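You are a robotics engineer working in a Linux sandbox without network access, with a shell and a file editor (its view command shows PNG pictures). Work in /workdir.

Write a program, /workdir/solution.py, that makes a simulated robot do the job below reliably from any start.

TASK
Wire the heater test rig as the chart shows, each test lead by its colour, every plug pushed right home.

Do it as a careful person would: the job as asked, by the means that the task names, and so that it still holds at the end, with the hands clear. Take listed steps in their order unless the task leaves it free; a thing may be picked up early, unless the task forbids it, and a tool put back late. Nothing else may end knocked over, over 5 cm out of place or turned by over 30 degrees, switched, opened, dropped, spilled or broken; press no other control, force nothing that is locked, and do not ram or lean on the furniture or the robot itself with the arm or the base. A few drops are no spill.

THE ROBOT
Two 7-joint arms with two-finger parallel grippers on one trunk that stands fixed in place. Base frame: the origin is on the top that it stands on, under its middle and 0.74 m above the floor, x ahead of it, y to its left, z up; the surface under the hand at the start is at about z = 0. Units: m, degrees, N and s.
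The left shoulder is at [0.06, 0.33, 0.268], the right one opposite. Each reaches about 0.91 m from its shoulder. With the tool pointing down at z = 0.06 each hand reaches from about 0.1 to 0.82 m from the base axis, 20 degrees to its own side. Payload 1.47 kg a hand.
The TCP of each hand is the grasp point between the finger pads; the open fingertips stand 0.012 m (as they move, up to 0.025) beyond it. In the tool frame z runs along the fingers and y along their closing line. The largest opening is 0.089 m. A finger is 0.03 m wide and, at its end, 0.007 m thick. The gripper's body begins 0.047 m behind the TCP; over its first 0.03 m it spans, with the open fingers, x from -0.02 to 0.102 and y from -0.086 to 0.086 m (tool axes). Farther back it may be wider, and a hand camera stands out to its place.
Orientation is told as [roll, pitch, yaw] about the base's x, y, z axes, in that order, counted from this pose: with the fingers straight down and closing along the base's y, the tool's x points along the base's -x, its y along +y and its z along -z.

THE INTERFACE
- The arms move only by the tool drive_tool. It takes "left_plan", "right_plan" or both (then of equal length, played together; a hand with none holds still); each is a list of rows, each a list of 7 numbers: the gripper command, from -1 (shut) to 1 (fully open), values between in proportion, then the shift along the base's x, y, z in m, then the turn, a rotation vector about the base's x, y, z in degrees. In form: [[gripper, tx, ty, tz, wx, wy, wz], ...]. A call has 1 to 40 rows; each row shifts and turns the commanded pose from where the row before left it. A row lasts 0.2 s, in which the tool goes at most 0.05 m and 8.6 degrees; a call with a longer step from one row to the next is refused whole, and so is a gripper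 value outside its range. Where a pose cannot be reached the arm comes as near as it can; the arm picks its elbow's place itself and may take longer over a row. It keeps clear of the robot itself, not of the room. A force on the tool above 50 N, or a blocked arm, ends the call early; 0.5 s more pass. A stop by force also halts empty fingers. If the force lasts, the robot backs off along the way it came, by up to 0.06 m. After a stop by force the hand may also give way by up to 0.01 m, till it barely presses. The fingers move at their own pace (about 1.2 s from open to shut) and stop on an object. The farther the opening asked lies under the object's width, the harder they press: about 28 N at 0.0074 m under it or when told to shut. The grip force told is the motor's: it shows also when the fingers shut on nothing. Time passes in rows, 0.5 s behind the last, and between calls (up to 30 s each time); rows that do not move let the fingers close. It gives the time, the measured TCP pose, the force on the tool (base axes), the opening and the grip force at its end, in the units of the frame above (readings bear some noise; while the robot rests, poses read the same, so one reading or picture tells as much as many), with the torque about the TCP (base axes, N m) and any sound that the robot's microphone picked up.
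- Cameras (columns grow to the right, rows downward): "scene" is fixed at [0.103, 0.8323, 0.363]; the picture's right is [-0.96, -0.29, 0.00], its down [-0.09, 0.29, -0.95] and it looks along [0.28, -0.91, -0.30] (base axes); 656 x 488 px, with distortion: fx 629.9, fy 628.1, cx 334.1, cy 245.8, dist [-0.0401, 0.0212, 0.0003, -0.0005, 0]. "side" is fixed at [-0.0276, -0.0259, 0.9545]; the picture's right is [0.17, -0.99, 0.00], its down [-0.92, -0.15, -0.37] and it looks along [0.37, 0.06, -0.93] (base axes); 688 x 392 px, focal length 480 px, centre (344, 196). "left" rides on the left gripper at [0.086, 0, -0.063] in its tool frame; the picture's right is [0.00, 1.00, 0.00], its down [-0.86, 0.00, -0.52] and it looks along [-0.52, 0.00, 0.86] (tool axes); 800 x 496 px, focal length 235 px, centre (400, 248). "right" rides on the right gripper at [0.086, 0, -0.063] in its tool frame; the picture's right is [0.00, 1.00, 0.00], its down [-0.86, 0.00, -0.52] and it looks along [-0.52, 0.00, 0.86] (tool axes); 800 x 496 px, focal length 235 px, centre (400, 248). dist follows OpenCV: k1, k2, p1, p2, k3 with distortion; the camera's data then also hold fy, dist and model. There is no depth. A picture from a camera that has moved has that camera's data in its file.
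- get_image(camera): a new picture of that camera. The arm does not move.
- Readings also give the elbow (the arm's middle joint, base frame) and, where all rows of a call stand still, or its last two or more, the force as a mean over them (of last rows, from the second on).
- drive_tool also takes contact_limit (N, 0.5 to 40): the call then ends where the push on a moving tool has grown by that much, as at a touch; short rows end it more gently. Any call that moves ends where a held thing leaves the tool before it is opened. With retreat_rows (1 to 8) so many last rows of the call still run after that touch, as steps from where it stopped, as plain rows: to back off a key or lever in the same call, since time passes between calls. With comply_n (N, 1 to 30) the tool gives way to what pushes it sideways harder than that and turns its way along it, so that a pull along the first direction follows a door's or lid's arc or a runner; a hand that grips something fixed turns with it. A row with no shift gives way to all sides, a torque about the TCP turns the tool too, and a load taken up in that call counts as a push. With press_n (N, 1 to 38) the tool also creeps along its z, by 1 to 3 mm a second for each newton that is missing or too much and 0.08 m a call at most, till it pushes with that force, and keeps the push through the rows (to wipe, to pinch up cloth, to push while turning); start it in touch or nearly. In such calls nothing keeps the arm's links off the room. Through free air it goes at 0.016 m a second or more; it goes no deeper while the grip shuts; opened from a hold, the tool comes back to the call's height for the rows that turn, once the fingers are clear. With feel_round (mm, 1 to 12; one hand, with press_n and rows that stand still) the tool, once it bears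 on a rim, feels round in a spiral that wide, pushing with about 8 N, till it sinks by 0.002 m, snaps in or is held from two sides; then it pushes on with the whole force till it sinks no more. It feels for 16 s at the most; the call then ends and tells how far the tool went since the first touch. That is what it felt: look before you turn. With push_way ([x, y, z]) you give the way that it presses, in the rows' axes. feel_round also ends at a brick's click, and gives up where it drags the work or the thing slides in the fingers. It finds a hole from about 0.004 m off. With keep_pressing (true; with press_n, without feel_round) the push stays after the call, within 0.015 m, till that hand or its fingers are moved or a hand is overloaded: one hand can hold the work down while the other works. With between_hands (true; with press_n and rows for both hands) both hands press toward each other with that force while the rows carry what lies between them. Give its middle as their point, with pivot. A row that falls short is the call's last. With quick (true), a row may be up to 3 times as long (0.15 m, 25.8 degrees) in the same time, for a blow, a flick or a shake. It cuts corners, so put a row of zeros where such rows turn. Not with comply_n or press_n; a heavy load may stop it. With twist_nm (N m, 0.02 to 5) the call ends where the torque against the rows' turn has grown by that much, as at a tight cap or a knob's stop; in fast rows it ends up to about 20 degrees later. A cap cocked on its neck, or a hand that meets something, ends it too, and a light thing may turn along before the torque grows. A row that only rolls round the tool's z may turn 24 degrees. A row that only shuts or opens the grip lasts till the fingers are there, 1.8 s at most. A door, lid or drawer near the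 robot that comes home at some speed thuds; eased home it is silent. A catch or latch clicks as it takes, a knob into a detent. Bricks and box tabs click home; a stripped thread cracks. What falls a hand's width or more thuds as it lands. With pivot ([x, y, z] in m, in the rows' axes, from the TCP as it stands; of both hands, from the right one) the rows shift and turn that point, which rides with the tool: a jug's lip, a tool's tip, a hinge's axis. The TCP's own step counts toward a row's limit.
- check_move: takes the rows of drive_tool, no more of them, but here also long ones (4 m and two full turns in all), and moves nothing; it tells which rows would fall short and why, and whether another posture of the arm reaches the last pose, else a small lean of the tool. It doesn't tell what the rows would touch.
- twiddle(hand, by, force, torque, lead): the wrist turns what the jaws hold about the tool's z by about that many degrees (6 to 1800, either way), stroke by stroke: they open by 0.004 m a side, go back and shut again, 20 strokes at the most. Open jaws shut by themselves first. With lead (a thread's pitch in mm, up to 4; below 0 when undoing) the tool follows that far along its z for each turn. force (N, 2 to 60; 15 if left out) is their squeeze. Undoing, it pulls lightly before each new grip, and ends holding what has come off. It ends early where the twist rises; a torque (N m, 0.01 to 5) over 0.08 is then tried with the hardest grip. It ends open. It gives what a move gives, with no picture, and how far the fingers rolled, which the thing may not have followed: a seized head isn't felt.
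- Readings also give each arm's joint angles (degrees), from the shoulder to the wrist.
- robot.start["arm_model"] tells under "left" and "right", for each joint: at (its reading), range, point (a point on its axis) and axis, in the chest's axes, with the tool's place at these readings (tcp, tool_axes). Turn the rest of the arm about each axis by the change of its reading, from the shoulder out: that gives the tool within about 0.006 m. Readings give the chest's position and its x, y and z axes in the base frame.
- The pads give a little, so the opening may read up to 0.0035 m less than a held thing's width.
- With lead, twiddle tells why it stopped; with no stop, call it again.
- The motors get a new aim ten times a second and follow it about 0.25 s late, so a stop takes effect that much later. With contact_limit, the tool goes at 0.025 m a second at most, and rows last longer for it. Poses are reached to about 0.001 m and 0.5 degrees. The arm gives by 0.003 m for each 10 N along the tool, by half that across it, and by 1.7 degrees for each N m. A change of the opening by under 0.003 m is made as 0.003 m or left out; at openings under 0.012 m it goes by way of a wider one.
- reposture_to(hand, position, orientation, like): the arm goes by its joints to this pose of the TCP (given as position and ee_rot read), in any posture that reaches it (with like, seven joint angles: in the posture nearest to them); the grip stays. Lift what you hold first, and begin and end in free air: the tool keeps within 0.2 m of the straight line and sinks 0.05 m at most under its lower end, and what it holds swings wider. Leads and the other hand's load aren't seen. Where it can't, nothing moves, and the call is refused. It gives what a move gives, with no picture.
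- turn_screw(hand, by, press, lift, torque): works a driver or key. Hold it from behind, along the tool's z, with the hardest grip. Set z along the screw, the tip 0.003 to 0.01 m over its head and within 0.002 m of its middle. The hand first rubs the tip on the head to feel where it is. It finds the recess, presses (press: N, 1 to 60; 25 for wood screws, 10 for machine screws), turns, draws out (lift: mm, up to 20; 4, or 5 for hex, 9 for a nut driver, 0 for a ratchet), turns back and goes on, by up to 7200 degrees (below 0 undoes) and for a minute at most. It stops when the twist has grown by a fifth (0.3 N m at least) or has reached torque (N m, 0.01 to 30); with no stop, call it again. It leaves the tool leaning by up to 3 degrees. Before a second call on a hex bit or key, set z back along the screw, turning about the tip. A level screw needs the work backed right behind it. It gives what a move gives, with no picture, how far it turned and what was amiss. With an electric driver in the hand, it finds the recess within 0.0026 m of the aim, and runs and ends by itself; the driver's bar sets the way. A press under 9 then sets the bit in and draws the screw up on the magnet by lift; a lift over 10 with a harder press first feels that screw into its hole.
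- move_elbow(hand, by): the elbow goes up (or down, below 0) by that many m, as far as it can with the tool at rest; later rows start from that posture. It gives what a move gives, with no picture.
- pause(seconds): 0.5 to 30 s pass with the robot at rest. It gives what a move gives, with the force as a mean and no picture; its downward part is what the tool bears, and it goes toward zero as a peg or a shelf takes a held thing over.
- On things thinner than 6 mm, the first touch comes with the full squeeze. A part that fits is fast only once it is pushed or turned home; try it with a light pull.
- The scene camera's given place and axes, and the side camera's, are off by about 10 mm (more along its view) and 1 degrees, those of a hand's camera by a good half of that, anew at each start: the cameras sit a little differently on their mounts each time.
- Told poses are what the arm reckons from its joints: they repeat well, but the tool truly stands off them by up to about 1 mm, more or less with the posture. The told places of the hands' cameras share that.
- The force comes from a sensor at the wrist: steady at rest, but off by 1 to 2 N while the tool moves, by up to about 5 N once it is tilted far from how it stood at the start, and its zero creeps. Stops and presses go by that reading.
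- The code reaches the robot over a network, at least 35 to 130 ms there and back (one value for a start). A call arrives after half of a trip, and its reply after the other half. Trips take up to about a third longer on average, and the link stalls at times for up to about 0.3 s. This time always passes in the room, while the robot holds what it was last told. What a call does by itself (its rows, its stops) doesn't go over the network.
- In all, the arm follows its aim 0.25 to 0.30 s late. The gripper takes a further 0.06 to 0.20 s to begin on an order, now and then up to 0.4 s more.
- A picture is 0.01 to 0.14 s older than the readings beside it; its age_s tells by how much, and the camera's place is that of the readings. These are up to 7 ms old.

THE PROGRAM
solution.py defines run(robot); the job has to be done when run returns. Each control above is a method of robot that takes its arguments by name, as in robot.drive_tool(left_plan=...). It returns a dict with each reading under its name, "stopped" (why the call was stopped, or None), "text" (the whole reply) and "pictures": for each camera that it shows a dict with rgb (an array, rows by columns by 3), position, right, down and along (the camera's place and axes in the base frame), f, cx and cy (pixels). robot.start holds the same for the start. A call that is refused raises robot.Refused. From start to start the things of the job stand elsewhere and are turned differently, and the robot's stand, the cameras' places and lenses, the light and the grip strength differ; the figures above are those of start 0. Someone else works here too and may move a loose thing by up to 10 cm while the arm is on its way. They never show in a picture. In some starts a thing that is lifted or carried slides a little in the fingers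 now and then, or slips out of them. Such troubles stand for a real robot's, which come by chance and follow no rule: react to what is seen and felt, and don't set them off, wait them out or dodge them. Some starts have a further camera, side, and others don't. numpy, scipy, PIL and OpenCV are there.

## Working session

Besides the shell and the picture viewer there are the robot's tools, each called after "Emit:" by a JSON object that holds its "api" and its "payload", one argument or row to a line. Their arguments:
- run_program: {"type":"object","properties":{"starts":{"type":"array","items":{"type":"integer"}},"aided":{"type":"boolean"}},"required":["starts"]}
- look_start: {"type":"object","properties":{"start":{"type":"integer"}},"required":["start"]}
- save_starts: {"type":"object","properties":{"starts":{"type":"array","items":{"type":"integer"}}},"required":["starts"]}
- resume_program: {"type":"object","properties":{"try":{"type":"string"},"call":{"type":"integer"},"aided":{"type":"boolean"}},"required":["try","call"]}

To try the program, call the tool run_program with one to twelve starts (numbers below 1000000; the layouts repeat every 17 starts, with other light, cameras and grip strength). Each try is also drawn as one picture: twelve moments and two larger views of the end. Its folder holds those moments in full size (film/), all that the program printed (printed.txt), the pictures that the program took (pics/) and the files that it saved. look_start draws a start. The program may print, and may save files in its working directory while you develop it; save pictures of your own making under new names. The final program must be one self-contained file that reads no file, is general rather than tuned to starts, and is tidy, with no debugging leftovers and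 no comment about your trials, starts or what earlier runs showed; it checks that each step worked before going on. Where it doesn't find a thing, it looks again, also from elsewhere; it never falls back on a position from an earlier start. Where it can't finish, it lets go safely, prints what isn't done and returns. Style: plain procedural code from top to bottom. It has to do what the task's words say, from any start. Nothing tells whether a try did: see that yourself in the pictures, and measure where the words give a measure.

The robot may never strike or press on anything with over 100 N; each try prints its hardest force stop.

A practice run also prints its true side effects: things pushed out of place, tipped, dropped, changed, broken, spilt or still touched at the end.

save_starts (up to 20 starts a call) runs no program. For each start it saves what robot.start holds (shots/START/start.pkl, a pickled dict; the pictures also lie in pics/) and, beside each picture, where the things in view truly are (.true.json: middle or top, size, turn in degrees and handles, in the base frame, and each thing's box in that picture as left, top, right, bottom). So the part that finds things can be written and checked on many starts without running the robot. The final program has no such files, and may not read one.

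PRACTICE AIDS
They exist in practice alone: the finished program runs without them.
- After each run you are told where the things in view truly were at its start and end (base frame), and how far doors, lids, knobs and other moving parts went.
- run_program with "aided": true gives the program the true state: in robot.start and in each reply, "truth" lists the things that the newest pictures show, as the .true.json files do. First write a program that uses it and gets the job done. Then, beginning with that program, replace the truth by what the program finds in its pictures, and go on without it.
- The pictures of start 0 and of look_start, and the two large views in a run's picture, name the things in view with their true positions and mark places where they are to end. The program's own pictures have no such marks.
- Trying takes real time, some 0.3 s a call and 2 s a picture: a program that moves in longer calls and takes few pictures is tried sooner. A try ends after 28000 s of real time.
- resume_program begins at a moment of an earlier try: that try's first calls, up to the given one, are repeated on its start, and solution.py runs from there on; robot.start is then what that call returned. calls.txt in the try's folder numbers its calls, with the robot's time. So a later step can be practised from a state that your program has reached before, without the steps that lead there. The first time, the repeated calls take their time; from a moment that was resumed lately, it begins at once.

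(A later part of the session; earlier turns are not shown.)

```bash
cd /workdir && cat src/40_survey.py src/50_plan.py
```

```text
# ---------------------------------------------------------------- getting to know the bench

def photograph(job, hand, tag):
    job["reply"] = job["robot"].pause(seconds=0.5)
    reply = job["robot"].get_image(camera=hand)
    job["truth"] = reply.get("truth")
    keep(job, hand, reply["pictures"][hand], tag)
    return reply["pictures"][hand]


def look(job, hand, tag):
    return placed(photograph(job, hand, tag), job["mount"].get(hand, np.zeros(6)))


def facing(job, hand, rig, back, left, height, turn=0.0, pitch=0.0):
    """A pose in front of the rig's face, moved along it as far as it takes to keep the wrist well off its shoulder."""
    joint = np.r_[shoulder(job, hand), job["reply"]["chest position"][2]]
    for aside in np.arange(0.0, 0.3, 0.01):
        place = from_frame(rig, -back, left - HANDS[hand] * aside, height)
        pose = np.array([*place, wound_yaw(job, hand, place, rig[2] + turn), pitch, 0.0])
        if np.linalg.norm(drawn_back(pose, WRIST_BACK)[:3] - joint) > 0.26:
            break
    return kept_off(job, hand, pose, 0.04)


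def search_rig(job):
    """Looks about until the row of sockets is in sight."""
    for hand, y, yaw in (("left", -0.05, 0), ("left", -0.26, 20), ("left", -0.2, -20), ("left", 0.10, 25), ("left", 0.05, -25),
                         ("right", -0.05, -10)):
        take_turn(job, hand)
        xy = [0.26, y]
        if travel(job, hand, [*xy, 0.22, wound_yaw(job, hand, xy, yaw), -22.0, 0.0]):
            rig = find_rig(look(job, hand, "search"))
            if rig is not None:
                return hand, rig
    return None, None


def fit_mount(sightings, rig):
    """The camera's mount error and the rig's frame that best explain the rings seen from several poses."""
    def misses(guess):
        errors = [guess[:3] / 0.012, guess[3:6] / 0.02]
        for picture, rings in sightings:
            sockets = from_frame(guess[6:], 0.0, SOCKET_Y[list(rings)], SOCKET_Z)
            errors.append((project(placed(picture, guess[:6]), sockets) - list(rings.values())).ravel())
        return np.concatenate(errors)

    fit = least_squares(misses, np.r_[np.zeros(6), rig], x_scale=[0.001] * 8 + [0.1], loss="soft_l1")
    return fit.x[:6], fit.x[6:], np.sqrt(np.mean(fit.fun ** 2))


def calibrate(job, hand, rig):
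    """Views the sockets from several poses to learn how the hand's camera sits and where the rig stands."""
    side = HANDS[hand]
    sightings, mount, miss = [], np.zeros(6), np.inf
    stations = [(0.12, 0.0, 0.17, 0, -30), (0.09, 0.05, 0.13, 0, 0), (0.10, -0.06, 0.13, 45, -15), (0.08, 0.04, 0.12, 0, -35),
                (0.11, 0.10, 0.14, -30, -15), (0.14, 0.0, 0.20, 25, -20), (0.10, 0.12, 0.15, 10, -25)]
    for back, left, height, turn, pitch in stations:
        pose = facing(job, hand, rig, back, side * left, height, side * turn, pitch)
        if not within_reach(job, hand, pose) or not approach(job, hand, pose):
            continue
        picture = photograph(job, hand, "calib")
        view = placed(picture, mount)
        if not sightings:
            seen = find_rig(view)
            rig = rig if seen is None else seen
        rings = find_rings(view, rig, 0.018)
        if len(rings) >= 4:
            sightings.append((picture, rings))
            mount, rig, miss = fit_mount(sightings, rig)
            note("calib", hand, len(rings), np.round(mount, 4), np.round(rig, 4), round(miss, 2))
        if len(sightings) >= 5 and miss < 1.0:
            break
    if len(sightings) < 3 or miss > 1.5:
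        return False
    job["mount"][hand], job["rig"][hand] = mount, rig
    return True


def approach(job, hand, pose):
    """Goes straight to a pose that is near, else by way of a new posture."""
    change = np.abs(pose - job["aim"][hand])
    if np.linalg.norm(change[:3]) < 0.2 and change[3] < 60.0 and glide(job, hand, [pose], LOOK_GAP):
        return True
    return travel(job, hand, pose)


def study_chart(job, hand):
    for back, left, height, pitch in ((0.05, 0.0, 0.28, -55), (0.10, 0.05, 0.25, -55), (0.02, -0.04, 0.30, -52)):
        if travel(job, hand, facing(job, hand, job["rig"][hand], back, left, height, 0.0, pitch)):
            wiring = read_chart(look(job, hand, "chart"))
            if wiring:
                return wiring
    return None


# ---------------------------------------------------------------- choosing what to take, and how

def sockets_of(job, colour):
    return [k for k, name in enumerate(job["wiring"]) if name == colour]


def empty_sockets(job, colour):
    return [k for k in sockets_of(job, colour) if k not in job["seated"]]


def finished(job):
    return [colour for colour in COLOURS if not empty_sockets(job, colour)]


def lying_over(job, colour):
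    """The finished leads whose loops may lie over this one, and would be lifted with it."""
    return [] if colour == job["uppermost"] else finished(job)


def seat(rig, socket):
    """The place of a plug that is right home in that socket."""
    return np.array([*from_frame(rig, -BODY_FRONT, SOCKET_Y[socket])[:2], rig[2]])


def setbacks(job, kind, place):
    """How often something of that kind has gone wrong at that place, or near it."""
    return sum(max(0.0, 1.0 - np.linalg.norm(place[:2] - where[:2]) / 0.04) for what, where in job["setbacks"] if what == kind)


def loose_plugs(job, hand, view, plan, colour):
    """The plugs of a colour that lie on the bench, with their likeness; not the rig, the seated plugs or the arms' feet."""
    rig, plugs = job["rig"][hand], []
    for place, score in find_plugs(plan, colour):
        ahead, left = into_frame(rig, place)
        raised = onto_level(view, project(view, np.array([*place[:2], PLUG_RADIUS])), SOCKET_Z)
        on_rig = ahead > -0.003 and abs(left) < RIG_HALF_LENGTH + 0.5 * ahead
        seated = any(np.linalg.norm(raised[:2] - seat(rig, k)[:2]) < 0.015 for k in sockets_of(job, colour) if k in job["seated"])
        on_foot = any(np.linalg.norm(place[:2] - shoulder(job, arm)) < 0.075 for arm in HANDS)
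        score -= 0.12 * setbacks(job, colour, place)
        if score > 0.6 and not (on_rig or seated or on_foot):
            plugs.append((place, score))
    return sorted(plugs, key=lambda plug: -plug[1])


def in_loops(job, rig, points, colours, margin=0.015):
    """Whether each point lies within the loop that one of these leads makes once it is plugged in."""
    ahead, left = into_frame(rig, points)
    inside = np.zeros(np.shape(ahead), bool)
    for colour in colours:
        first, second = SOCKET_Y[sockets_of(job, colour)]
        across, out = (2.0 * left - first - second) / (first - second + 2.0 * margin), ahead / (0.215 + margin - 0.4 * (first - second))
        inside |= np.abs(across) ** 3 + np.abs(out) ** 3 < 1.0
    return inside


def other_things(plan, colour):
    """A mask of all that isn't of this colour, and of what can't be seen."""
    return (np.max([layer for name, layer in plan["layers"].items() if name != colour], 0) > 0.45).astype(np.float32)


def bulky(plan, mask):
    """Those parts of a mask that are thicker than a cord or two."""
    return cv2.morphologyEx(mask, cv2.MORPH_OPEN, disc(round(0.004 / plan["cell"])))


def litter(plan, mask, places, half_length, inner, outer):
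    """Square centimetres of a mask beside each place, from inner to outer on both sides of its middle line."""
    ahead, side, left = lattice(np.arange(-half_length, half_length + 0.001, 0.002), [-1.0, 1.0], np.arange(inner + 0.001, outer, 0.002))
    return 0.04 * read_plan(plan, mask, spread(places, ahead, side * left), 1.0).sum(1)


def crowding(rig, plan, colour, places):
    """How hemmed in by other things and by the rig a plug of that colour would lie at each place; about 0.35 on a cord."""
    things = np.maximum(other_things(plan, colour), 0.5 * bulky(plan, other_things(plan, None)))
    haze = sum(2.0 * cv2.GaussianBlur(things, (0, 0), size / plan["cell"]) for size in (0.012, 0.025))
    points = spread(places, np.array([-0.07, -0.045, -0.025, -0.01, 0.0, 0.015]), 0.0)
    return read_plan(plan, haze, points, 1.0).mean(1) + 8.0 * np.maximum(0.0, into_frame(rig, points)[0].max(1) + 0.065)


def holds_along(plan, colour, place):
    """Places to hold a plug or its cord, each with how far it lies ahead of the plug's middle and how much is in the fingers' way."""
    alongs = np.arange(0.012, -0.026, -0.004)
    cord = trace_cord(plan, colour, place, 14)
    spots = [np.r_[place[:2] + along * unit(place[2]), place[2]] for along in alongs] + cord
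    alongs = np.r_[alongs, PLUG_BACK - 0.01 * np.arange(1, len(cord) + 1)]
    others, outer = other_things(plan, colour), WORK_GAP / 2 + 0.008
    across = np.clip(litter(plan, others, spots, 0.017, 0.0, 0.004) - 0.4 * (alongs > -0.002) - 0.08, 0.0, 0.4)
    beside = litter(plan, others, spots, 0.015, 0.004, 0.010) + litter(plan, other_things(plan, None), spots, 0.015, 0.010, outer)
    blocked = np.minimum(litter(plan, bulky(plan, others), spots, 0.016, 0.004, outer), 0.6)
    return zip(alongs, spots, 12.0 * (across + blocked) + np.where(alongs > PLUG_BACK, 1.5, 7.0) * np.minimum(beside, 1.5))


def grip_pose(spot, yaw, roll, radius):
    """The pose that holds a round thing lying at that spot with the lower fingertip just over the bench,
    and how far the thing's axis then is beyond the TCP."""
    lean = np.radians(abs(roll))
    beyond = TIP_REACH - (radius - 0.0004 - (WORK_GAP / 2 + 0.007) * np.sin(lean)) / np.cos(lean)
    return drawn_back(np.array([*spot[:2], radius, yaw, 0.0, roll]), beyond), beyond


def has_room(job, hand, pose):
    """Whether fingers, knuckles and camera stay off the rig and the seated plugs at that pose."""
    along, side, rise = lattice([-0.015, 0.0, 0.015], [-1.0, 1.0], np.arange(0.0, 0.1, 0.004))
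    flare = np.interp(rise, [0.016, 0.018, 0.04, 0.048, 0.062, 0.068, 0.1], [0.0075, 0.012, 0.012, 0.018, 0.031, 0.045, 0.05])
    back, across = lattice([0.03, 0.066, 0.102], [-0.045, 0.0, 0.045])
    outline = np.vstack([np.column_stack([along, side * (WORK_GAP / 2 + flare), TIP_REACH - rise]),
                         np.column_stack([back, across, np.full(9, -0.047)])])
    points = pose[:3] + outline @ axes_of(pose).T
    ahead, left = into_frame(job["rig"][hand], points)
    height = np.where(np.abs(left) < RIG_HALF_LENGTH + 0.003, 0.076 * (ahead > -0.003) + 0.022 * (ahead > 0.015), 0.0)
    for socket in job["seated"]:
        height = np.maximum(height, 0.042 * ((np.abs(left - SOCKET_Y[socket]) < 0.01) & (ahead > -0.046)))
    return bool(np.all((height == 0.0) | (points[:, 2] > height)))


def can_hold_at(job, hand, xy, yaw, margin=0.0):
    return within_reach(job, hand, np.array([*xy[:2], HOVER_Z]), margin) and -8.0 < winding(job, hand, xy, yaw) < 368.0


def loop_side(job, socket):
    """1 for the left one of a lead's two sockets, -1 for the right one."""
    return 1 if socket == min(sockets_of(job, job["wiring"][socket])) else -1


def socket_yaw(job, hand, yaw, socket):
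    """The yaw at the socket for a plug held at that yaw, turning the way that leaves its cord a plain loop."""
    lean = -60.0 * loop_side(job, socket)
    return yaw + wrap(job["rig"][hand][2] - yaw - lean) + lean


def can_plug_in(job, hand, yaw, socket, along=BODY_HOLD):
    before = from_frame(job["rig"][hand], along - PIN_TIP - 0.01, SOCKET_Y[socket])
    return can_hold_at(job, hand, before, socket_yaw(job, hand, yaw, socket), -0.013)


def ways_to_hold(job, spot):
    """Each hand and yaw that can hold something lying at that spot, and whether the hand then faces its way."""
    yaws = wrap(spot[2]) + 180.0 * np.arange(-3, 4)
    return [(hand, yaw, abs(wrap(yaw - spot[2])) < 90.0) for hand in job["rig"] for yaw in yaws if can_hold_at(job, hand, spot, yaw)]


def awkwardness(job, place, socket):
    """How doubtful it is that a plug lying about there could be taken straight to that socket, from 0 to 1."""
    return min([0.3 * (not (facing_on and can_plug_in(job, hand, yaw, socket)))
                + 5.0 * max(0.0, 0.04 - min(leeway(job, hand, place), spare_reach(job, hand, np.array([*place[:2], HOVER_Z]))))
                + 0.005 * max(0.0, abs(winding(job, hand, place, yaw) - 180.0) - 158.0)
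                for hand, yaw, facing_on in ways_to_hold(job, place)], default=1.0)


def lead_shapes(job, rig, socket):
    """Ways for a lead to lie with one plug in that socket: an array of ways by places along it by x, y and heading."""
    part = np.linspace(0.0, 1.0, 14)
    bow, swing = lattice(np.arange(0.0, 171.0, 8.0), np.arange(-70.0, 141.0, 5.0))
    turned = np.outer(bow, np.sin(np.pi / 2 * part) ** 2) + np.outer(swing, part * (2.0 - part))
    headings = rig[2] + 180.0 + loop_side(job, socket) * turned
    points = seat(rig, socket)[:2] + np.cumsum(np.moveaxis(unit(headings), 0, -1), 1) * LEAD_LENGTH / len(part)
    ahead, left = into_frame(rig, points)
    free = (ahead[:, -1] < -0.05) & (np.abs(left[:, -1]) < 0.28)
    for middle, _ in columns(job, None):
        free &= np.linalg.norm(points - middle, axis=-1).min(1) > 0.095
    return np.dstack([points, headings])[free]


def laying_way(job, hand, shape):
    """Poses that set the hanging far plug down at the end of a shape and pay the cord out along it toward the socket."""
    rig = job["rig"][hand]
    turns = wound_yaw(job, hand, shape[0], rig[2]) - rig[2]
    pin = np.r_[shape[-1, :2] + PIN_TIP * unit(shape[-1, 2]), shape[-1, 2]]
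    marks, way = [pin, *shape[-2:3:-2]], []
    for mark, part in zip(marks, np.linspace(0.0, 0.92, len(marks))):
        yaw = mark[2] - 180.0 + turns
        wound = winding(job, hand, mark[:2] + HANG_BEHIND * unit(yaw), yaw)
        yaw += np.clip(wound, 10.0, 350.0) - wound
        height = TIP_REACH + (HANG_BELOW - TIP_REACH) * (1.0 - part ** 1.3) ** (1.0 / 1.3)
        way.append(np.array([*mark[:2] + HANG_BEHIND * unit(yaw), height, yaw, 0.0, 0.0]))
    return [at_height(way[0], HANG_BELOW + 0.04), way[0]] + [kept_off(job, hand, pose, 0.046 * (pose[2] > 0.14)) for pose in way[1:]]


def free_aloft(job, hand, pose):
    """Whether the hand can be at a high pose, clear of the parked arm and with bench under it."""
    offset = pose[:2] - shoulder(job, next(arm for arm in HANDS if arm != hand))
    return (within_reach(job, hand, pose) and np.linalg.norm(offset) > 0.235 and (pose[2] < 0.33 or HANDS[hand] * offset[1] > 0.14)
            and into_frame(job["rig"][hand], pose)[0] < -0.045)


def best_laying(job, plan, colour, hand):
    """For a lead with both ends loose: the socket for the plug that this hand takes, and the way there
    that leaves the far plug lying clear and ready. None if the hand has no such way."""
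    rig, best = job["rig"][hand], {"cost": 2.0}
    for socket, other in (sockets_of(job, colour), sockets_of(job, colour)[::-1]):
        if not can_plug_in(job, hand, wound_yaw(job, hand, seat(rig, socket), rig[2]), socket):
            continue
        shapes = lead_shapes(job, rig, socket)
        slack = LEAD_LENGTH - np.linalg.norm(shapes[:, -1, :2] - shapes[:, 1, :2], axis=1)
        costs = crowding(rig, plan, colour, shapes[:, -1]) + np.maximum(0.0, slack - 0.1)
        for k in np.argsort(costs):
            if costs[k] >= best["cost"]:
                break
            cost = costs[k] + awkwardness(job, shapes[k, -1], other)
            if cost < best["cost"]:
                way = laying_way(job, hand, shapes[k])
                cost += 0.002 * abs(wrap(way[0][3] + 180.0 - shapes[k, -1, 2]))
                if cost < best["cost"] and all(free_aloft(job, hand, pose) for pose in way[:-1]):
                    best = {"cost": cost, "socket": socket, "way": way, "far_end": shapes[k, -1]}
    return best if "way" in best else None


def least_lean(job, hand, spot, yaw, radius):
    """The most upright grip at that spot that has room, as grip_pose gives it; None if there is none."""
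    for roll in (0, 4, -4, 8, -8, 10, -10, 12, -12, 15, -15):
        pose, beyond = grip_pose(spot, yaw, roll, radius)
        if beyond < TIP_REACH - 0.001 and has_room(job, hand, pose):
            return pose, beyond
    return None, None


def best_grip(job, plan, plug):
    """The cheapest grip on that plug or its cord: one that serves to plug it in, else one to lay it down better.

    Where the plug comes with a grip, only those by the same hand at about the same yaw count."""
    grips, layings = [], plug["layings"]
    for along, spot, clutter in holds_along(plan, plug["colour"], plug["place"]):
        for hand, yaw, facing_on in ways_to_hold(job, spot):
            if (along < -0.07 and not facing_on) or ("pose" in plug and (hand != plug["hand"] or abs(yaw - plug["pose"][3]) > 80.0)):
                continue
            pose, beyond = least_lean(job, hand, spot, yaw, PLUG_RADIUS if along > PLUG_BACK else CORD_RADIUS)
            if pose is None:
                continue
            direct = facing_on and -0.021 < along < -0.003 and beyond < TIP_REACH - 0.002
            direct = direct and (hand in layings if layings else can_plug_in(job, hand, yaw, plug["socket"], along))
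            cost = 20.0 * abs(along - BODY_HOLD) + 0.04 * abs(pose[5]) + clutter + 3.0 * (not direct) + 0.5 * (not facing_on)
            cost += 10.0 * max(0.0, 0.06 - min(leeway(job, hand, spot), spare_reach(job, hand, pose)))
            cost += 4.0 * setbacks(job, hand, spot) + 2.5 * setbacks(job, "grip", spot)
            cost += 6.0 * in_loops(job, job["rig"][hand], spot, lying_over(job, plug["colour"]))
            if direct and layings:
                cost += min(2.5, 5.0 * (layings[hand]["cost"] - min(laying["cost"] for laying in layings.values())))
            grips.append(dict(plug, cost=cost, hand=hand, pose=pose, beyond=beyond, along=along, spot=spot, direct=direct, mess=clutter))
    return min(grips, key=lambda grip: grip["cost"], default=None)


def trouble_ahead(job, rig, loose, colour):
    """How ill it suits to begin that lead now: those nearest the rig go first, and each other one should keep an end free to be taken."""
    buried = [all(in_loops(job, rig, place, finished(job) + [colour], 0.025) or not ways_to_hold(job, place) for place, _ in plugs)
              for name, plugs in loose.items() if name != colour]
    return 12.0 - 40.0 * np.mean([into_frame(rig, place)[0] for place, _ in loose[colour]]) + 5.0 * sum(buried)


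def next_grip(job, hand, view):
    """The best grip that this view of the bench offers. A lead with one end in comes before the others."""
    rig, grips = job["rig"][hand], []
    plan = plan_view(view, rig, [*from_frame(rig, -0.17, 0.0)[:2], rig[2]], 0.58, 1.1, 0.001)
    loose = {colour: loose_plugs(job, hand, view, plan, colour)[:len(empty_sockets(job, colour))]
             for colour in COLOURS if empty_sockets(job, colour)}
    for colour, plugs in loose.items():
        note("plugs", colour, [np.round([*into_frame(rig, p), wrap(p[2] - rig[2]), s], 3).tolist() for p, s in plugs])
        empty = empty_sockets(job, colour)
        layings = {arm: best_laying(job, plan, colour, arm) for arm in job["rig"] if plugs and len(empty) == 2}
        for k, (place, score) in enumerate(plugs):
            grip = best_grip(job, plan, {
                "colour": colour, "place": place, "score": score, "bench": plan, "socket": empty[0 if wrap(place[2] - rig[2]) > 0.0 else -1],
                "far_end": plugs[1 - k][0][:2] if len(plugs) == 2 else place[:2] - LEAD_LENGTH * unit(place[2]),
                "layings": {arm: laying for arm, laying in layings.items() if laying}})
            if grip:
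                rank = grip["cost"] + 15.0 * max(0.0, 0.78 - score)
                grips.append(dict(grip, rank=rank + (trouble_ahead(job, rig, loose, colour) if len(empty) == 2 else 0.0)))
    return min(grips, key=lambda grip: grip["rank"], default=None)


def resting_pose(job, grip):
    """Where to set the hand down so that its plug comes to lie clear, within its cord's reach, and ready to be plugged in."""
    hand, colour, spot, length, rig = grip["hand"], grip["colour"], grip["spot"], -grip["along"], job["rig"][grip["hand"]]
    ahead, left, turn = lattice(np.arange(-0.30, -0.055, 0.012), np.arange(-0.30, 0.28, 0.02), np.arange(-120.0, 121.0, 20.0))
    spots, headings = from_frame(rig, ahead, left)[:, :2], spot[2] + turn
    costs = np.abs(np.linalg.norm(spots - spot[:2], axis=1) - 0.03) + 0.0008 * np.abs(turn)
    if length < 0.05:
        places = np.column_stack([spots + length * unit(headings).T, headings])
    else:
        trail = grip["place"][:2] - spots
        places = np.column_stack([spots + trail * np.minimum(1.0, length / np.linalg.norm(trail, axis=1))[:, None], bearing(trail.T)])
        costs += 0.003 * np.abs(wrap(places[:, 2] - headings))
    anchors = [from_frame(rig, -0.06, SOCKET_Y[k])[:2] for k in sockets_of(job, colour) if k in job["seated"]]
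    chords = spots - (anchors[0] if anchors else grip["far_end"])
    spans, bends = np.linalg.norm(chords, axis=1) + length, np.abs(wrap(bearing(chords.T) - headings))
    if anchors:
        costs += 0.002 * np.maximum(0.0, bends - 50.0) + np.maximum(0.0, 0.2 - spans) + np.where(spans > 0.295, np.inf, 0.0)
    else:
        costs += 0.002 * np.maximum(0.0, bends - 15.0) + 2.0 * np.maximum(0.0, 0.39 - spans)
    costs += crowding(rig, grip["bench"], colour, places) + 0.5 * in_loops(job, rig, places, lying_over(job, colour))
    best = (np.inf, None)
    for k in np.argsort(costs):
        if costs[k] >= best[0]:
            break
        pose = np.array([*spots[k], TIP_REACH + 0.002, grip["pose"][3] + turn[k], 0.0, 0.0])
        if can_hold_at(job, hand, pose, pose[3]) and has_room(job, hand, pose):
            cost = costs[k] + 1.3 * awkwardness(job, places[k], grip["socket"]) + 0.1 * setbacks(job, "laid", pose)
            best = min(best, (cost, pose), key=lambda choice: choice[0])
    return best[1]
```

```bash
cd /workdir && cat src/60_work.py src/90_run.py
```

```text
# ---------------------------------------------------------------- handling the plugs

def view_from(job, back, left, height, pitch, tag):
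    """A view from that place in front of the rig, by whichever hand gets there; the hand at work is asked first."""
    for hand in sorted(job["rig"], key=lambda name: name not in job["out"]):
        pose = facing(job, hand, job["rig"][hand], back, left, height, 0.0, pitch)
        if within_reach(job, hand, pose):
            take_turn(job, hand)
            if travel(job, hand, pose):
                return hand, look(job, hand, tag)
    return None, None


def choose(job):
    """Looks over the bench, from as many places as it takes, and picks the next grip."""
    begun = [colour for colour in COLOURS if len(empty_sockets(job, colour)) == 1]
    grips = []
    for back, left, pitch in ((0.12, 0.0, 9), (0.12, -0.17, 9), (0.12, 0.17, 9), (0.16, 0.0, 24)):
        hand, view = view_from(job, back, left, 0.24, pitch, "over")
        grip = next_grip(job, hand, view) if view else None
        if grip:
            grips.append(grip)
            if grip["score"] > 0.8 and (grip["colour"] in begun or not begun):
                break
    return min(grips, key=lambda grip: grip["rank"], default=None)


def close_in(job, grip):
    """Brings the hand over the chosen spot and works the grip out anew from a close picture."""
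    hand, colour = grip["hand"], grip["colour"]
    take_turn(job, hand)
    for go in (travel, approach, approach):
        hover = np.array([*grip["spot"][:2], HOVER_Z, grip["pose"][3], 0.0, 0.0])
        if not go(job, hand, hover):
            job["setbacks"].append((hand, grip["spot"]))
            return None
        view = look(job, hand, "close_" + colour)
        plan = plan_view(view, job["rig"][hand], [*(grip["spot"][:2] + grip["place"][:2]) / 2, hover[3]], 0.3, 0.26, 0.0006)
        near = [place for place, _ in loose_plugs(job, hand, view, plan, colour) if np.linalg.norm(place[:2] - grip["place"][:2]) < 0.035]
        if not near:
            job["setbacks"].append((colour, grip["place"]))
            return None
        better = best_grip(job, plan, dict(grip, place=near[0]))
        if better is None:
            job["setbacks"].append((hand, grip["spot"]))
            return None
        grip = better
        tell("close", grip)
        if np.linalg.norm(grip["spot"][:2] - hover[:2]) < (0.02 if grip["direct"] else 0.06) and abs(grip["pose"][3] - hover[3]) < 30.0:
            break
    return grip


def lower(job, hand, pose):
    """Lowers the nearly shut fingers to a pose, gently at the end. Gives how far they stopped from it."""
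    set_fingers(job, hand, WORK_GAP)
    if move(job, hand, [drawn_back(pose, HOVER_Z - pose[2]), drawn_back(pose, 0.045)], step=0.02):
        move(job, hand, [drawn_back(pose, back) for back in np.linspace(0.01, 0.0, 6)], step=0.005, contact_limit=5.0)
    return np.linalg.norm(measured(job, hand)[:3] - pose[:3])


def take(job, grip):
    """Shuts the fingers on the plug or cord, and notes how deep it sits in them. Tells whether they hold it alone."""
    hand, on_plug = grip["hand"], grip["along"] > PLUG_BACK
    if lower(job, hand, drawn_back(grip["pose"], 0.0 if on_plug else -0.001)) > 0.008:
        return False
    gap = set_fingers(job, hand, 0.0)
    if on_plug and gap > 0.0133:
        # A cord beside the plug is caught too: take the plug from just above it.
        set_fingers(job, hand, WORK_GAP)
        move(job, hand, [drawn_back(job["aim"][hand], 0.0035)])
        gap = set_fingers(job, hand, 0.0)
    short = (grip["pose"][:3] - measured(job, hand)[:3]) @ axes_of(grip["pose"])[:, 2]
    grip["beyond"] = min(grip["beyond"] + short, TIP_REACH - 0.001)
    grip["direct"] = grip["direct"] and gap > 0.0105
    note("took", gap, round(short, 4))
    return 0.0015 < gap < (0.0133 if grip["along"] > -0.05 else 0.0055)


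def let_go(job, hand):
    set_fingers(job, hand, WORK_GAP)
    move(job, hand, [drawn_back(job["aim"][hand], max(HOVER_Z - job["aim"][hand][2], 0.0))], step=0.02)


def holds(job, hand):
    return job["reply"][hand + "_finger_gap"] > 0.0015


def bring(job, hand, poses):
    """Takes what the hand holds through the poses, unless its cord catches. Tells whether it got there with the same hold."""
    held = job["reply"][hand + "_finger_gap"]
    return glide(job, hand, poses, step=0.02, contact_limit=7.0) and job["reply"][hand + "_finger_gap"] > 0.8 * held


def carry(job, hand, goal):
    """Lifts what the hand holds and takes it over a pose."""
    lifted, goal = drawn_back(job["aim"][hand], max(CARRY_Z - job["aim"][hand][2], 0.0)), at_height(goal, CARRY_Z)
    parts = np.linspace(0.0, 1.0, 2 + int(np.linalg.norm((goal - lifted)[:2]) / 0.07))[1:-1]
    return bring(job, hand, [lifted] + [kept_off(job, hand, lifted + (goal - lifted) * part, 0.012) for part in parts] + [goal])


def lay_out(job, grip):
    """Lifts the whole lead clear by the held plug, and lays it out on top of the others, on the way to its socket."""
    hand, laying = grip["hand"], grip["layings"][grip["hand"]]
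    lifted, top = drawn_back(job["aim"][hand], CARRY_Z - job["aim"][hand][2]), laying["way"][0]
    rig = job["rig"][hand]
    note("fly", laying["socket"], "%.2f" % laying["cost"], np.round([*into_frame(rig, laying["far_end"]), wrap(laying["far_end"][2] - rig[2])], 3))
    for part in (0.0, 0.25, 0.5, 0.75, 1.0):
        high = kept_off(job, hand, at_height(lifted + (top - lifted) * part, top[2]), 0.04)
        if can_follow(job, hand, [lifted, high, *laying["way"]]):
            grip["socket"], job["uppermost"] = laying["socket"], grip["colour"]
            return bring(job, hand, [lifted, high, *laying["way"]])
    note("nofly")
    return can_plug_in(job, hand, grip["pose"][3], grip["socket"])


def lay_down(job, grip):
    """Sets what the hand still holds down at a better place, or else where it lay."""
    hand = grip["hand"]
    pose = resting_pose(job, grip) if holds(job, hand) else None
    note("lay down", None if pose is None else np.round([*into_frame(job["rig"][hand], pose), wrap(pose[3] - job["rig"][hand][2])], 3))
    if pose is not None:
        job["setbacks"].append(("laid", pose))
    if (pose is None or not carry(job, hand, pose)) and holds(job, hand):
        carry(job, hand, grip["pose"])
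    if holds(job, hand):
        move(job, hand, [at_height(job["aim"][hand], TIP_REACH + 0.004)], step=0.005, contact_limit=4.0)


def socket_pose(job, hand, socket, yaw, out, beyond):
    """The pose, at about that yaw, that holds a plug in line with a socket, the TCP so far out from the rig's face."""
    rig = job["rig"][hand]
    return np.array([*from_frame(rig, -out, SOCKET_Y[socket], SOCKET_Z + beyond), yaw + wrap(rig[2] - yaw), 0.0, 0.0])


def press_home(job, hand, most):
    """Pushes the held plug on in short steps, with the hand kept level and free of side loads,
    till it has snapped in and bears, or the push reaches so many newtons. Tells whether it snapped in."""
    way, start, onward = np.r_[unit(job["rig"][hand][2]), 0.0], measured(job, hand), 0.0
    for _ in range(24):
        force, now = np.array(job["reply"][hand + "_wrist_force"]), measured(job, hand)
        push, gone = -force @ way, (now - start)[:3] @ way
        if push > (12.0 if "snap" in job["heard"] else most) or gone > 0.015:
            break
        side_load = force + push * way
        onward = 0.0 if onward and np.linalg.norm(side_load) > 2.5 else 0.003
        goal = job["aim"][hand] + np.r_[onward * way + side_load / 3500.0, 0.0, -now[4], 0.0]
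        # A pin that binds comes free when it is wiggled a little.
        wiggle = [goal + [-0.0008 * c * way[1], 0.0008 * c * way[0], 0.0016 * s, 0.0, 0.0, 0.0]
                  for c, s in unit(np.arange(0.0, 360.0, 45.0)).T if push > 14.0]
        stopped = drive(job, hand, rows_through(job["aim"][hand], [goal, *wiggle, goal], 0.0, 0.04, 7.5))["stopped"]
        job["aim"][hand] = measured(job, hand) if stopped else goal
        if stopped:
            break
    note("press", round(push), round(gone, 4), "snap" in job["heard"])
    move(job, hand, [np.r_[start[:3] + (gone + 0.0025 - push / 10000.0) * way, start[3], 0.0, 0.0]], step=0.005)
    return "snap" in job["heard"]


def hold_in_socket(job, hand, socket, along):
    """Takes a new hold on the plug that sticks in a socket. Tells whether the fingers found it."""
    set_fingers(job, hand, WORK_GAP)
    pose = socket_pose(job, hand, socket, job["aim"][hand][3], PIN_TIP - along - 0.011, TIP_REACH - 0.007)
    move(job, hand, [pose], step=0.005)
    return set_fingers(job, hand, 0.0) > 0.005


def push_from_behind(job, hand, socket):
    """Pushes a plug home by the shoulder behind its body, where the fingers can't slide. Tells whether it snapped in."""
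    return hold_in_socket(job, hand, socket, TAIL_HOLD) and press_home(job, hand, 38.0)


def pull_back(job, hand, distance):
    return move(job, hand, [job["aim"][hand] - distance * np.r_[unit(job["rig"][hand][2]), np.zeros(4)]], step=0.003, contact_limit=30.0)


def start_pin(job, grip, yaw):
    """Carries the held plug to its socket and feels its pin into the hole. Gives how deep the pin is in, or None if it never got there."""
    hand, rig, length = grip["hand"], job["rig"][grip["hand"]], PIN_TIP - grip["along"]
    far, near, level, inside = (socket_pose(job, hand, grip["socket"], yaw, length - depth, grip["beyond"] + rise)
                                for depth, rise in ((-0.013, 0.0), (-0.010, 0.012), (-0.006, 0.0), (0.010, 0.0)))
    if not (carry(job, hand, far) and move(job, hand, [near, level], step=0.005, contact_limit=8.0)):
        return None
    move(job, hand, [inside], step=0.002, contact_limit=5.0)
    if into_frame(rig, measured(job, hand))[0] + length < 0.007:
        note("feel", round(into_frame(rig, measured(job, hand))[0] + length, 4))
        drive(job, hand, [[-1.0] + [0.0] * 6] * 4, press_n=10.0, feel_round=5.0, push_way=[*unit(rig[2]).tolist(), 0.0])
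        job["aim"][hand] = measured(job, hand)
        note("off", np.round([into_frame(rig, job["aim"][hand])[0] + length, into_frame(rig, job["aim"][hand])[1] - SOCKET_Y[grip["socket"]], job["aim"][hand][2] - level[2]], 4))
    return into_frame(rig, measured(job, hand))[0] + length


def plug_in(job, grip):
    """Puts the held plug into its socket and pushes it home; else draws it out again. Tells whether it stays in."""
    hand, socket = grip["hand"], grip["socket"]
    job["heard"] = ""
    depth = start_pin(job, grip, socket_yaw(job, hand, job["aim"][hand][3], socket))
    if depth is None:
        return False
    if depth < 0.0065:
        pull_back(job, hand, max(depth, 0.0) + 0.008)
        return False
    for distance in (0.007, 0.03):
        if press_home(job, hand, 22.0) or push_from_behind(job, hand, socket):
            job["home"].add(socket)
            return True
        if not hold_in_socket(job, hand, socket, BODY_HOLD):
            return False
        came_out = pull_back(job, hand, distance) and job["reply"][hand + "_finger_gap"] > 0.0105
        note("pulled", came_out)
    return not came_out


def handle(job, grip):
    """One go at a plug: plugs it in if it can be held for that, else lays it down better."""
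    tell("plan", grip)
    grip = close_in(job, grip)
    if grip is None:
        return
    if not take(job, grip):
        job["setbacks"].append(("grip", grip["spot"]))
    elif grip["direct"] and (not grip["layings"] or lay_out(job, grip)) and plug_in(job, grip):
        job["seated"].add(grip["socket"])
        note("SEATED")
    else:
        job["setbacks"].append(("grip", grip["spot"]))
        lay_down(job, grip)
    let_go(job, grip["hand"])


def seated_fit(job, hand, view, socket):
    """How much a plug of the right colour shows in that socket, and how far it stands out from being home."""
    rig = job["rig"][hand]
    place, colour = seat(rig, socket), job["wiring"][socket]
    fit, score = settle(plan_view(view, rig, place, 0.16, 0.12, 0.0006, SOCKET_Z), colour, place, 0.005, 2.0, 9)
    return score, -into_frame(place, fit)[0]


def inspect(job):
    """Looks at every socket, and corrects what is noted of the plugs that are in and of those that are home."""
    for sockets in ((0, 1, 2), (3, 4, 5, 6), (7, 8, 9)):
        hand, view = view_from(job, 0.01, SOCKET_Y[list(sockets)].mean(), 0.14, 0, "check")
        for socket in sockets if view else ():
            score, proud = seated_fit(job, hand, view, socket)
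            note("check", "%.0f/%.1f" % (score * 100, proud * 1000))
            if score > 0.7:
                job["seated"].add(socket)
            elif score < 0.35:
                job["seated"].discard(socket)
            if score < 0.35 or proud > 0.002:
                job["home"].discard(socket)


def press_again(job, socket):
    """Pushes home a plug that is in its socket but may stand out."""
    for hand in sorted(job["rig"], key=lambda name: name not in job["out"]):
        rig = job["rig"][hand]
        yaw = wound_yaw(job, hand, seat(rig, socket), rig[2])
        if not can_plug_in(job, hand, yaw, socket):
            continue
        take_turn(job, hand)
        pose = socket_pose(job, hand, socket, yaw, PIN_TIP - TAIL_HOLD - 0.011, TIP_REACH - 0.007)
        job["heard"] = ""
        if travel(job, hand, kept_off(job, hand, at_height(pose, HOVER_Z), 0.0)):
            if lower(job, hand, pose) < 0.003 and push_from_behind(job, hand, socket):
                job["home"].add(socket)
            note("again", socket)
            let_go(job, hand)
            return


def survey(job):
    """Finds the rig, learns how the cameras sit and reads the chart. Gives what went wrong, or None."""
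    first, rig = search_rig(job)
    if rig is None:
        return "the rig wasn't found"
    for hand in sorted(HANDS, key=lambda name: name != first):
        take_turn(job, hand)
        if calibrate(job, hand, rig):
            rig = job["rig"][hand]
            job["wiring"] = job["wiring"] or study_chart(job, hand)
    return None if job["wiring"] else "the chart couldn't be read"


def wire_up(job):
    """Plugs in what lies loose, checks the sockets, and makes good what the check finds."""
    for goes in (30, 10, 5):
        for _ in range(goes):
            grip = choose(job) if len(job["seated"]) < len(SOCKET_Y) else None
            if grip is None:
                break
            handle(job, grip)
        inspect(job)
        if len(job["home"]) == len(SOCKET_Y):
            return
        for socket in sorted(job["seated"] - job["home"]):
            press_again(job, socket)


def run(robot):
    job = {"robot": robot, "reply": robot.start, "gap": {hand: WORK_GAP for hand in HANDS}, "out": set(HANDS), "heard": "",
           "mount": {}, "rig": {}, "wiring": None, "seated": set(), "home": set(), "uppermost": None, "setbacks": []}
    job["aim"] = {hand: measured(job, hand) for hand in HANDS}
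    trouble = survey(job)
    if trouble:
        print(f"Nothing is wired: {trouble}.")
    else:
        wire_up(job)
        view_from(job, 0.12, 0.0, 0.24, 9, "over")
        for socket, colour in enumerate(job["wiring"]):
            if socket not in job["home"]:
                state = "may not be right home in" if socket in job["seated"] else "is still missing from"
                print(f"Not done: the {colour} plug {state} socket {socket + 1} from the left.")
    for hand in job["out"]:
        park(job, hand)
```

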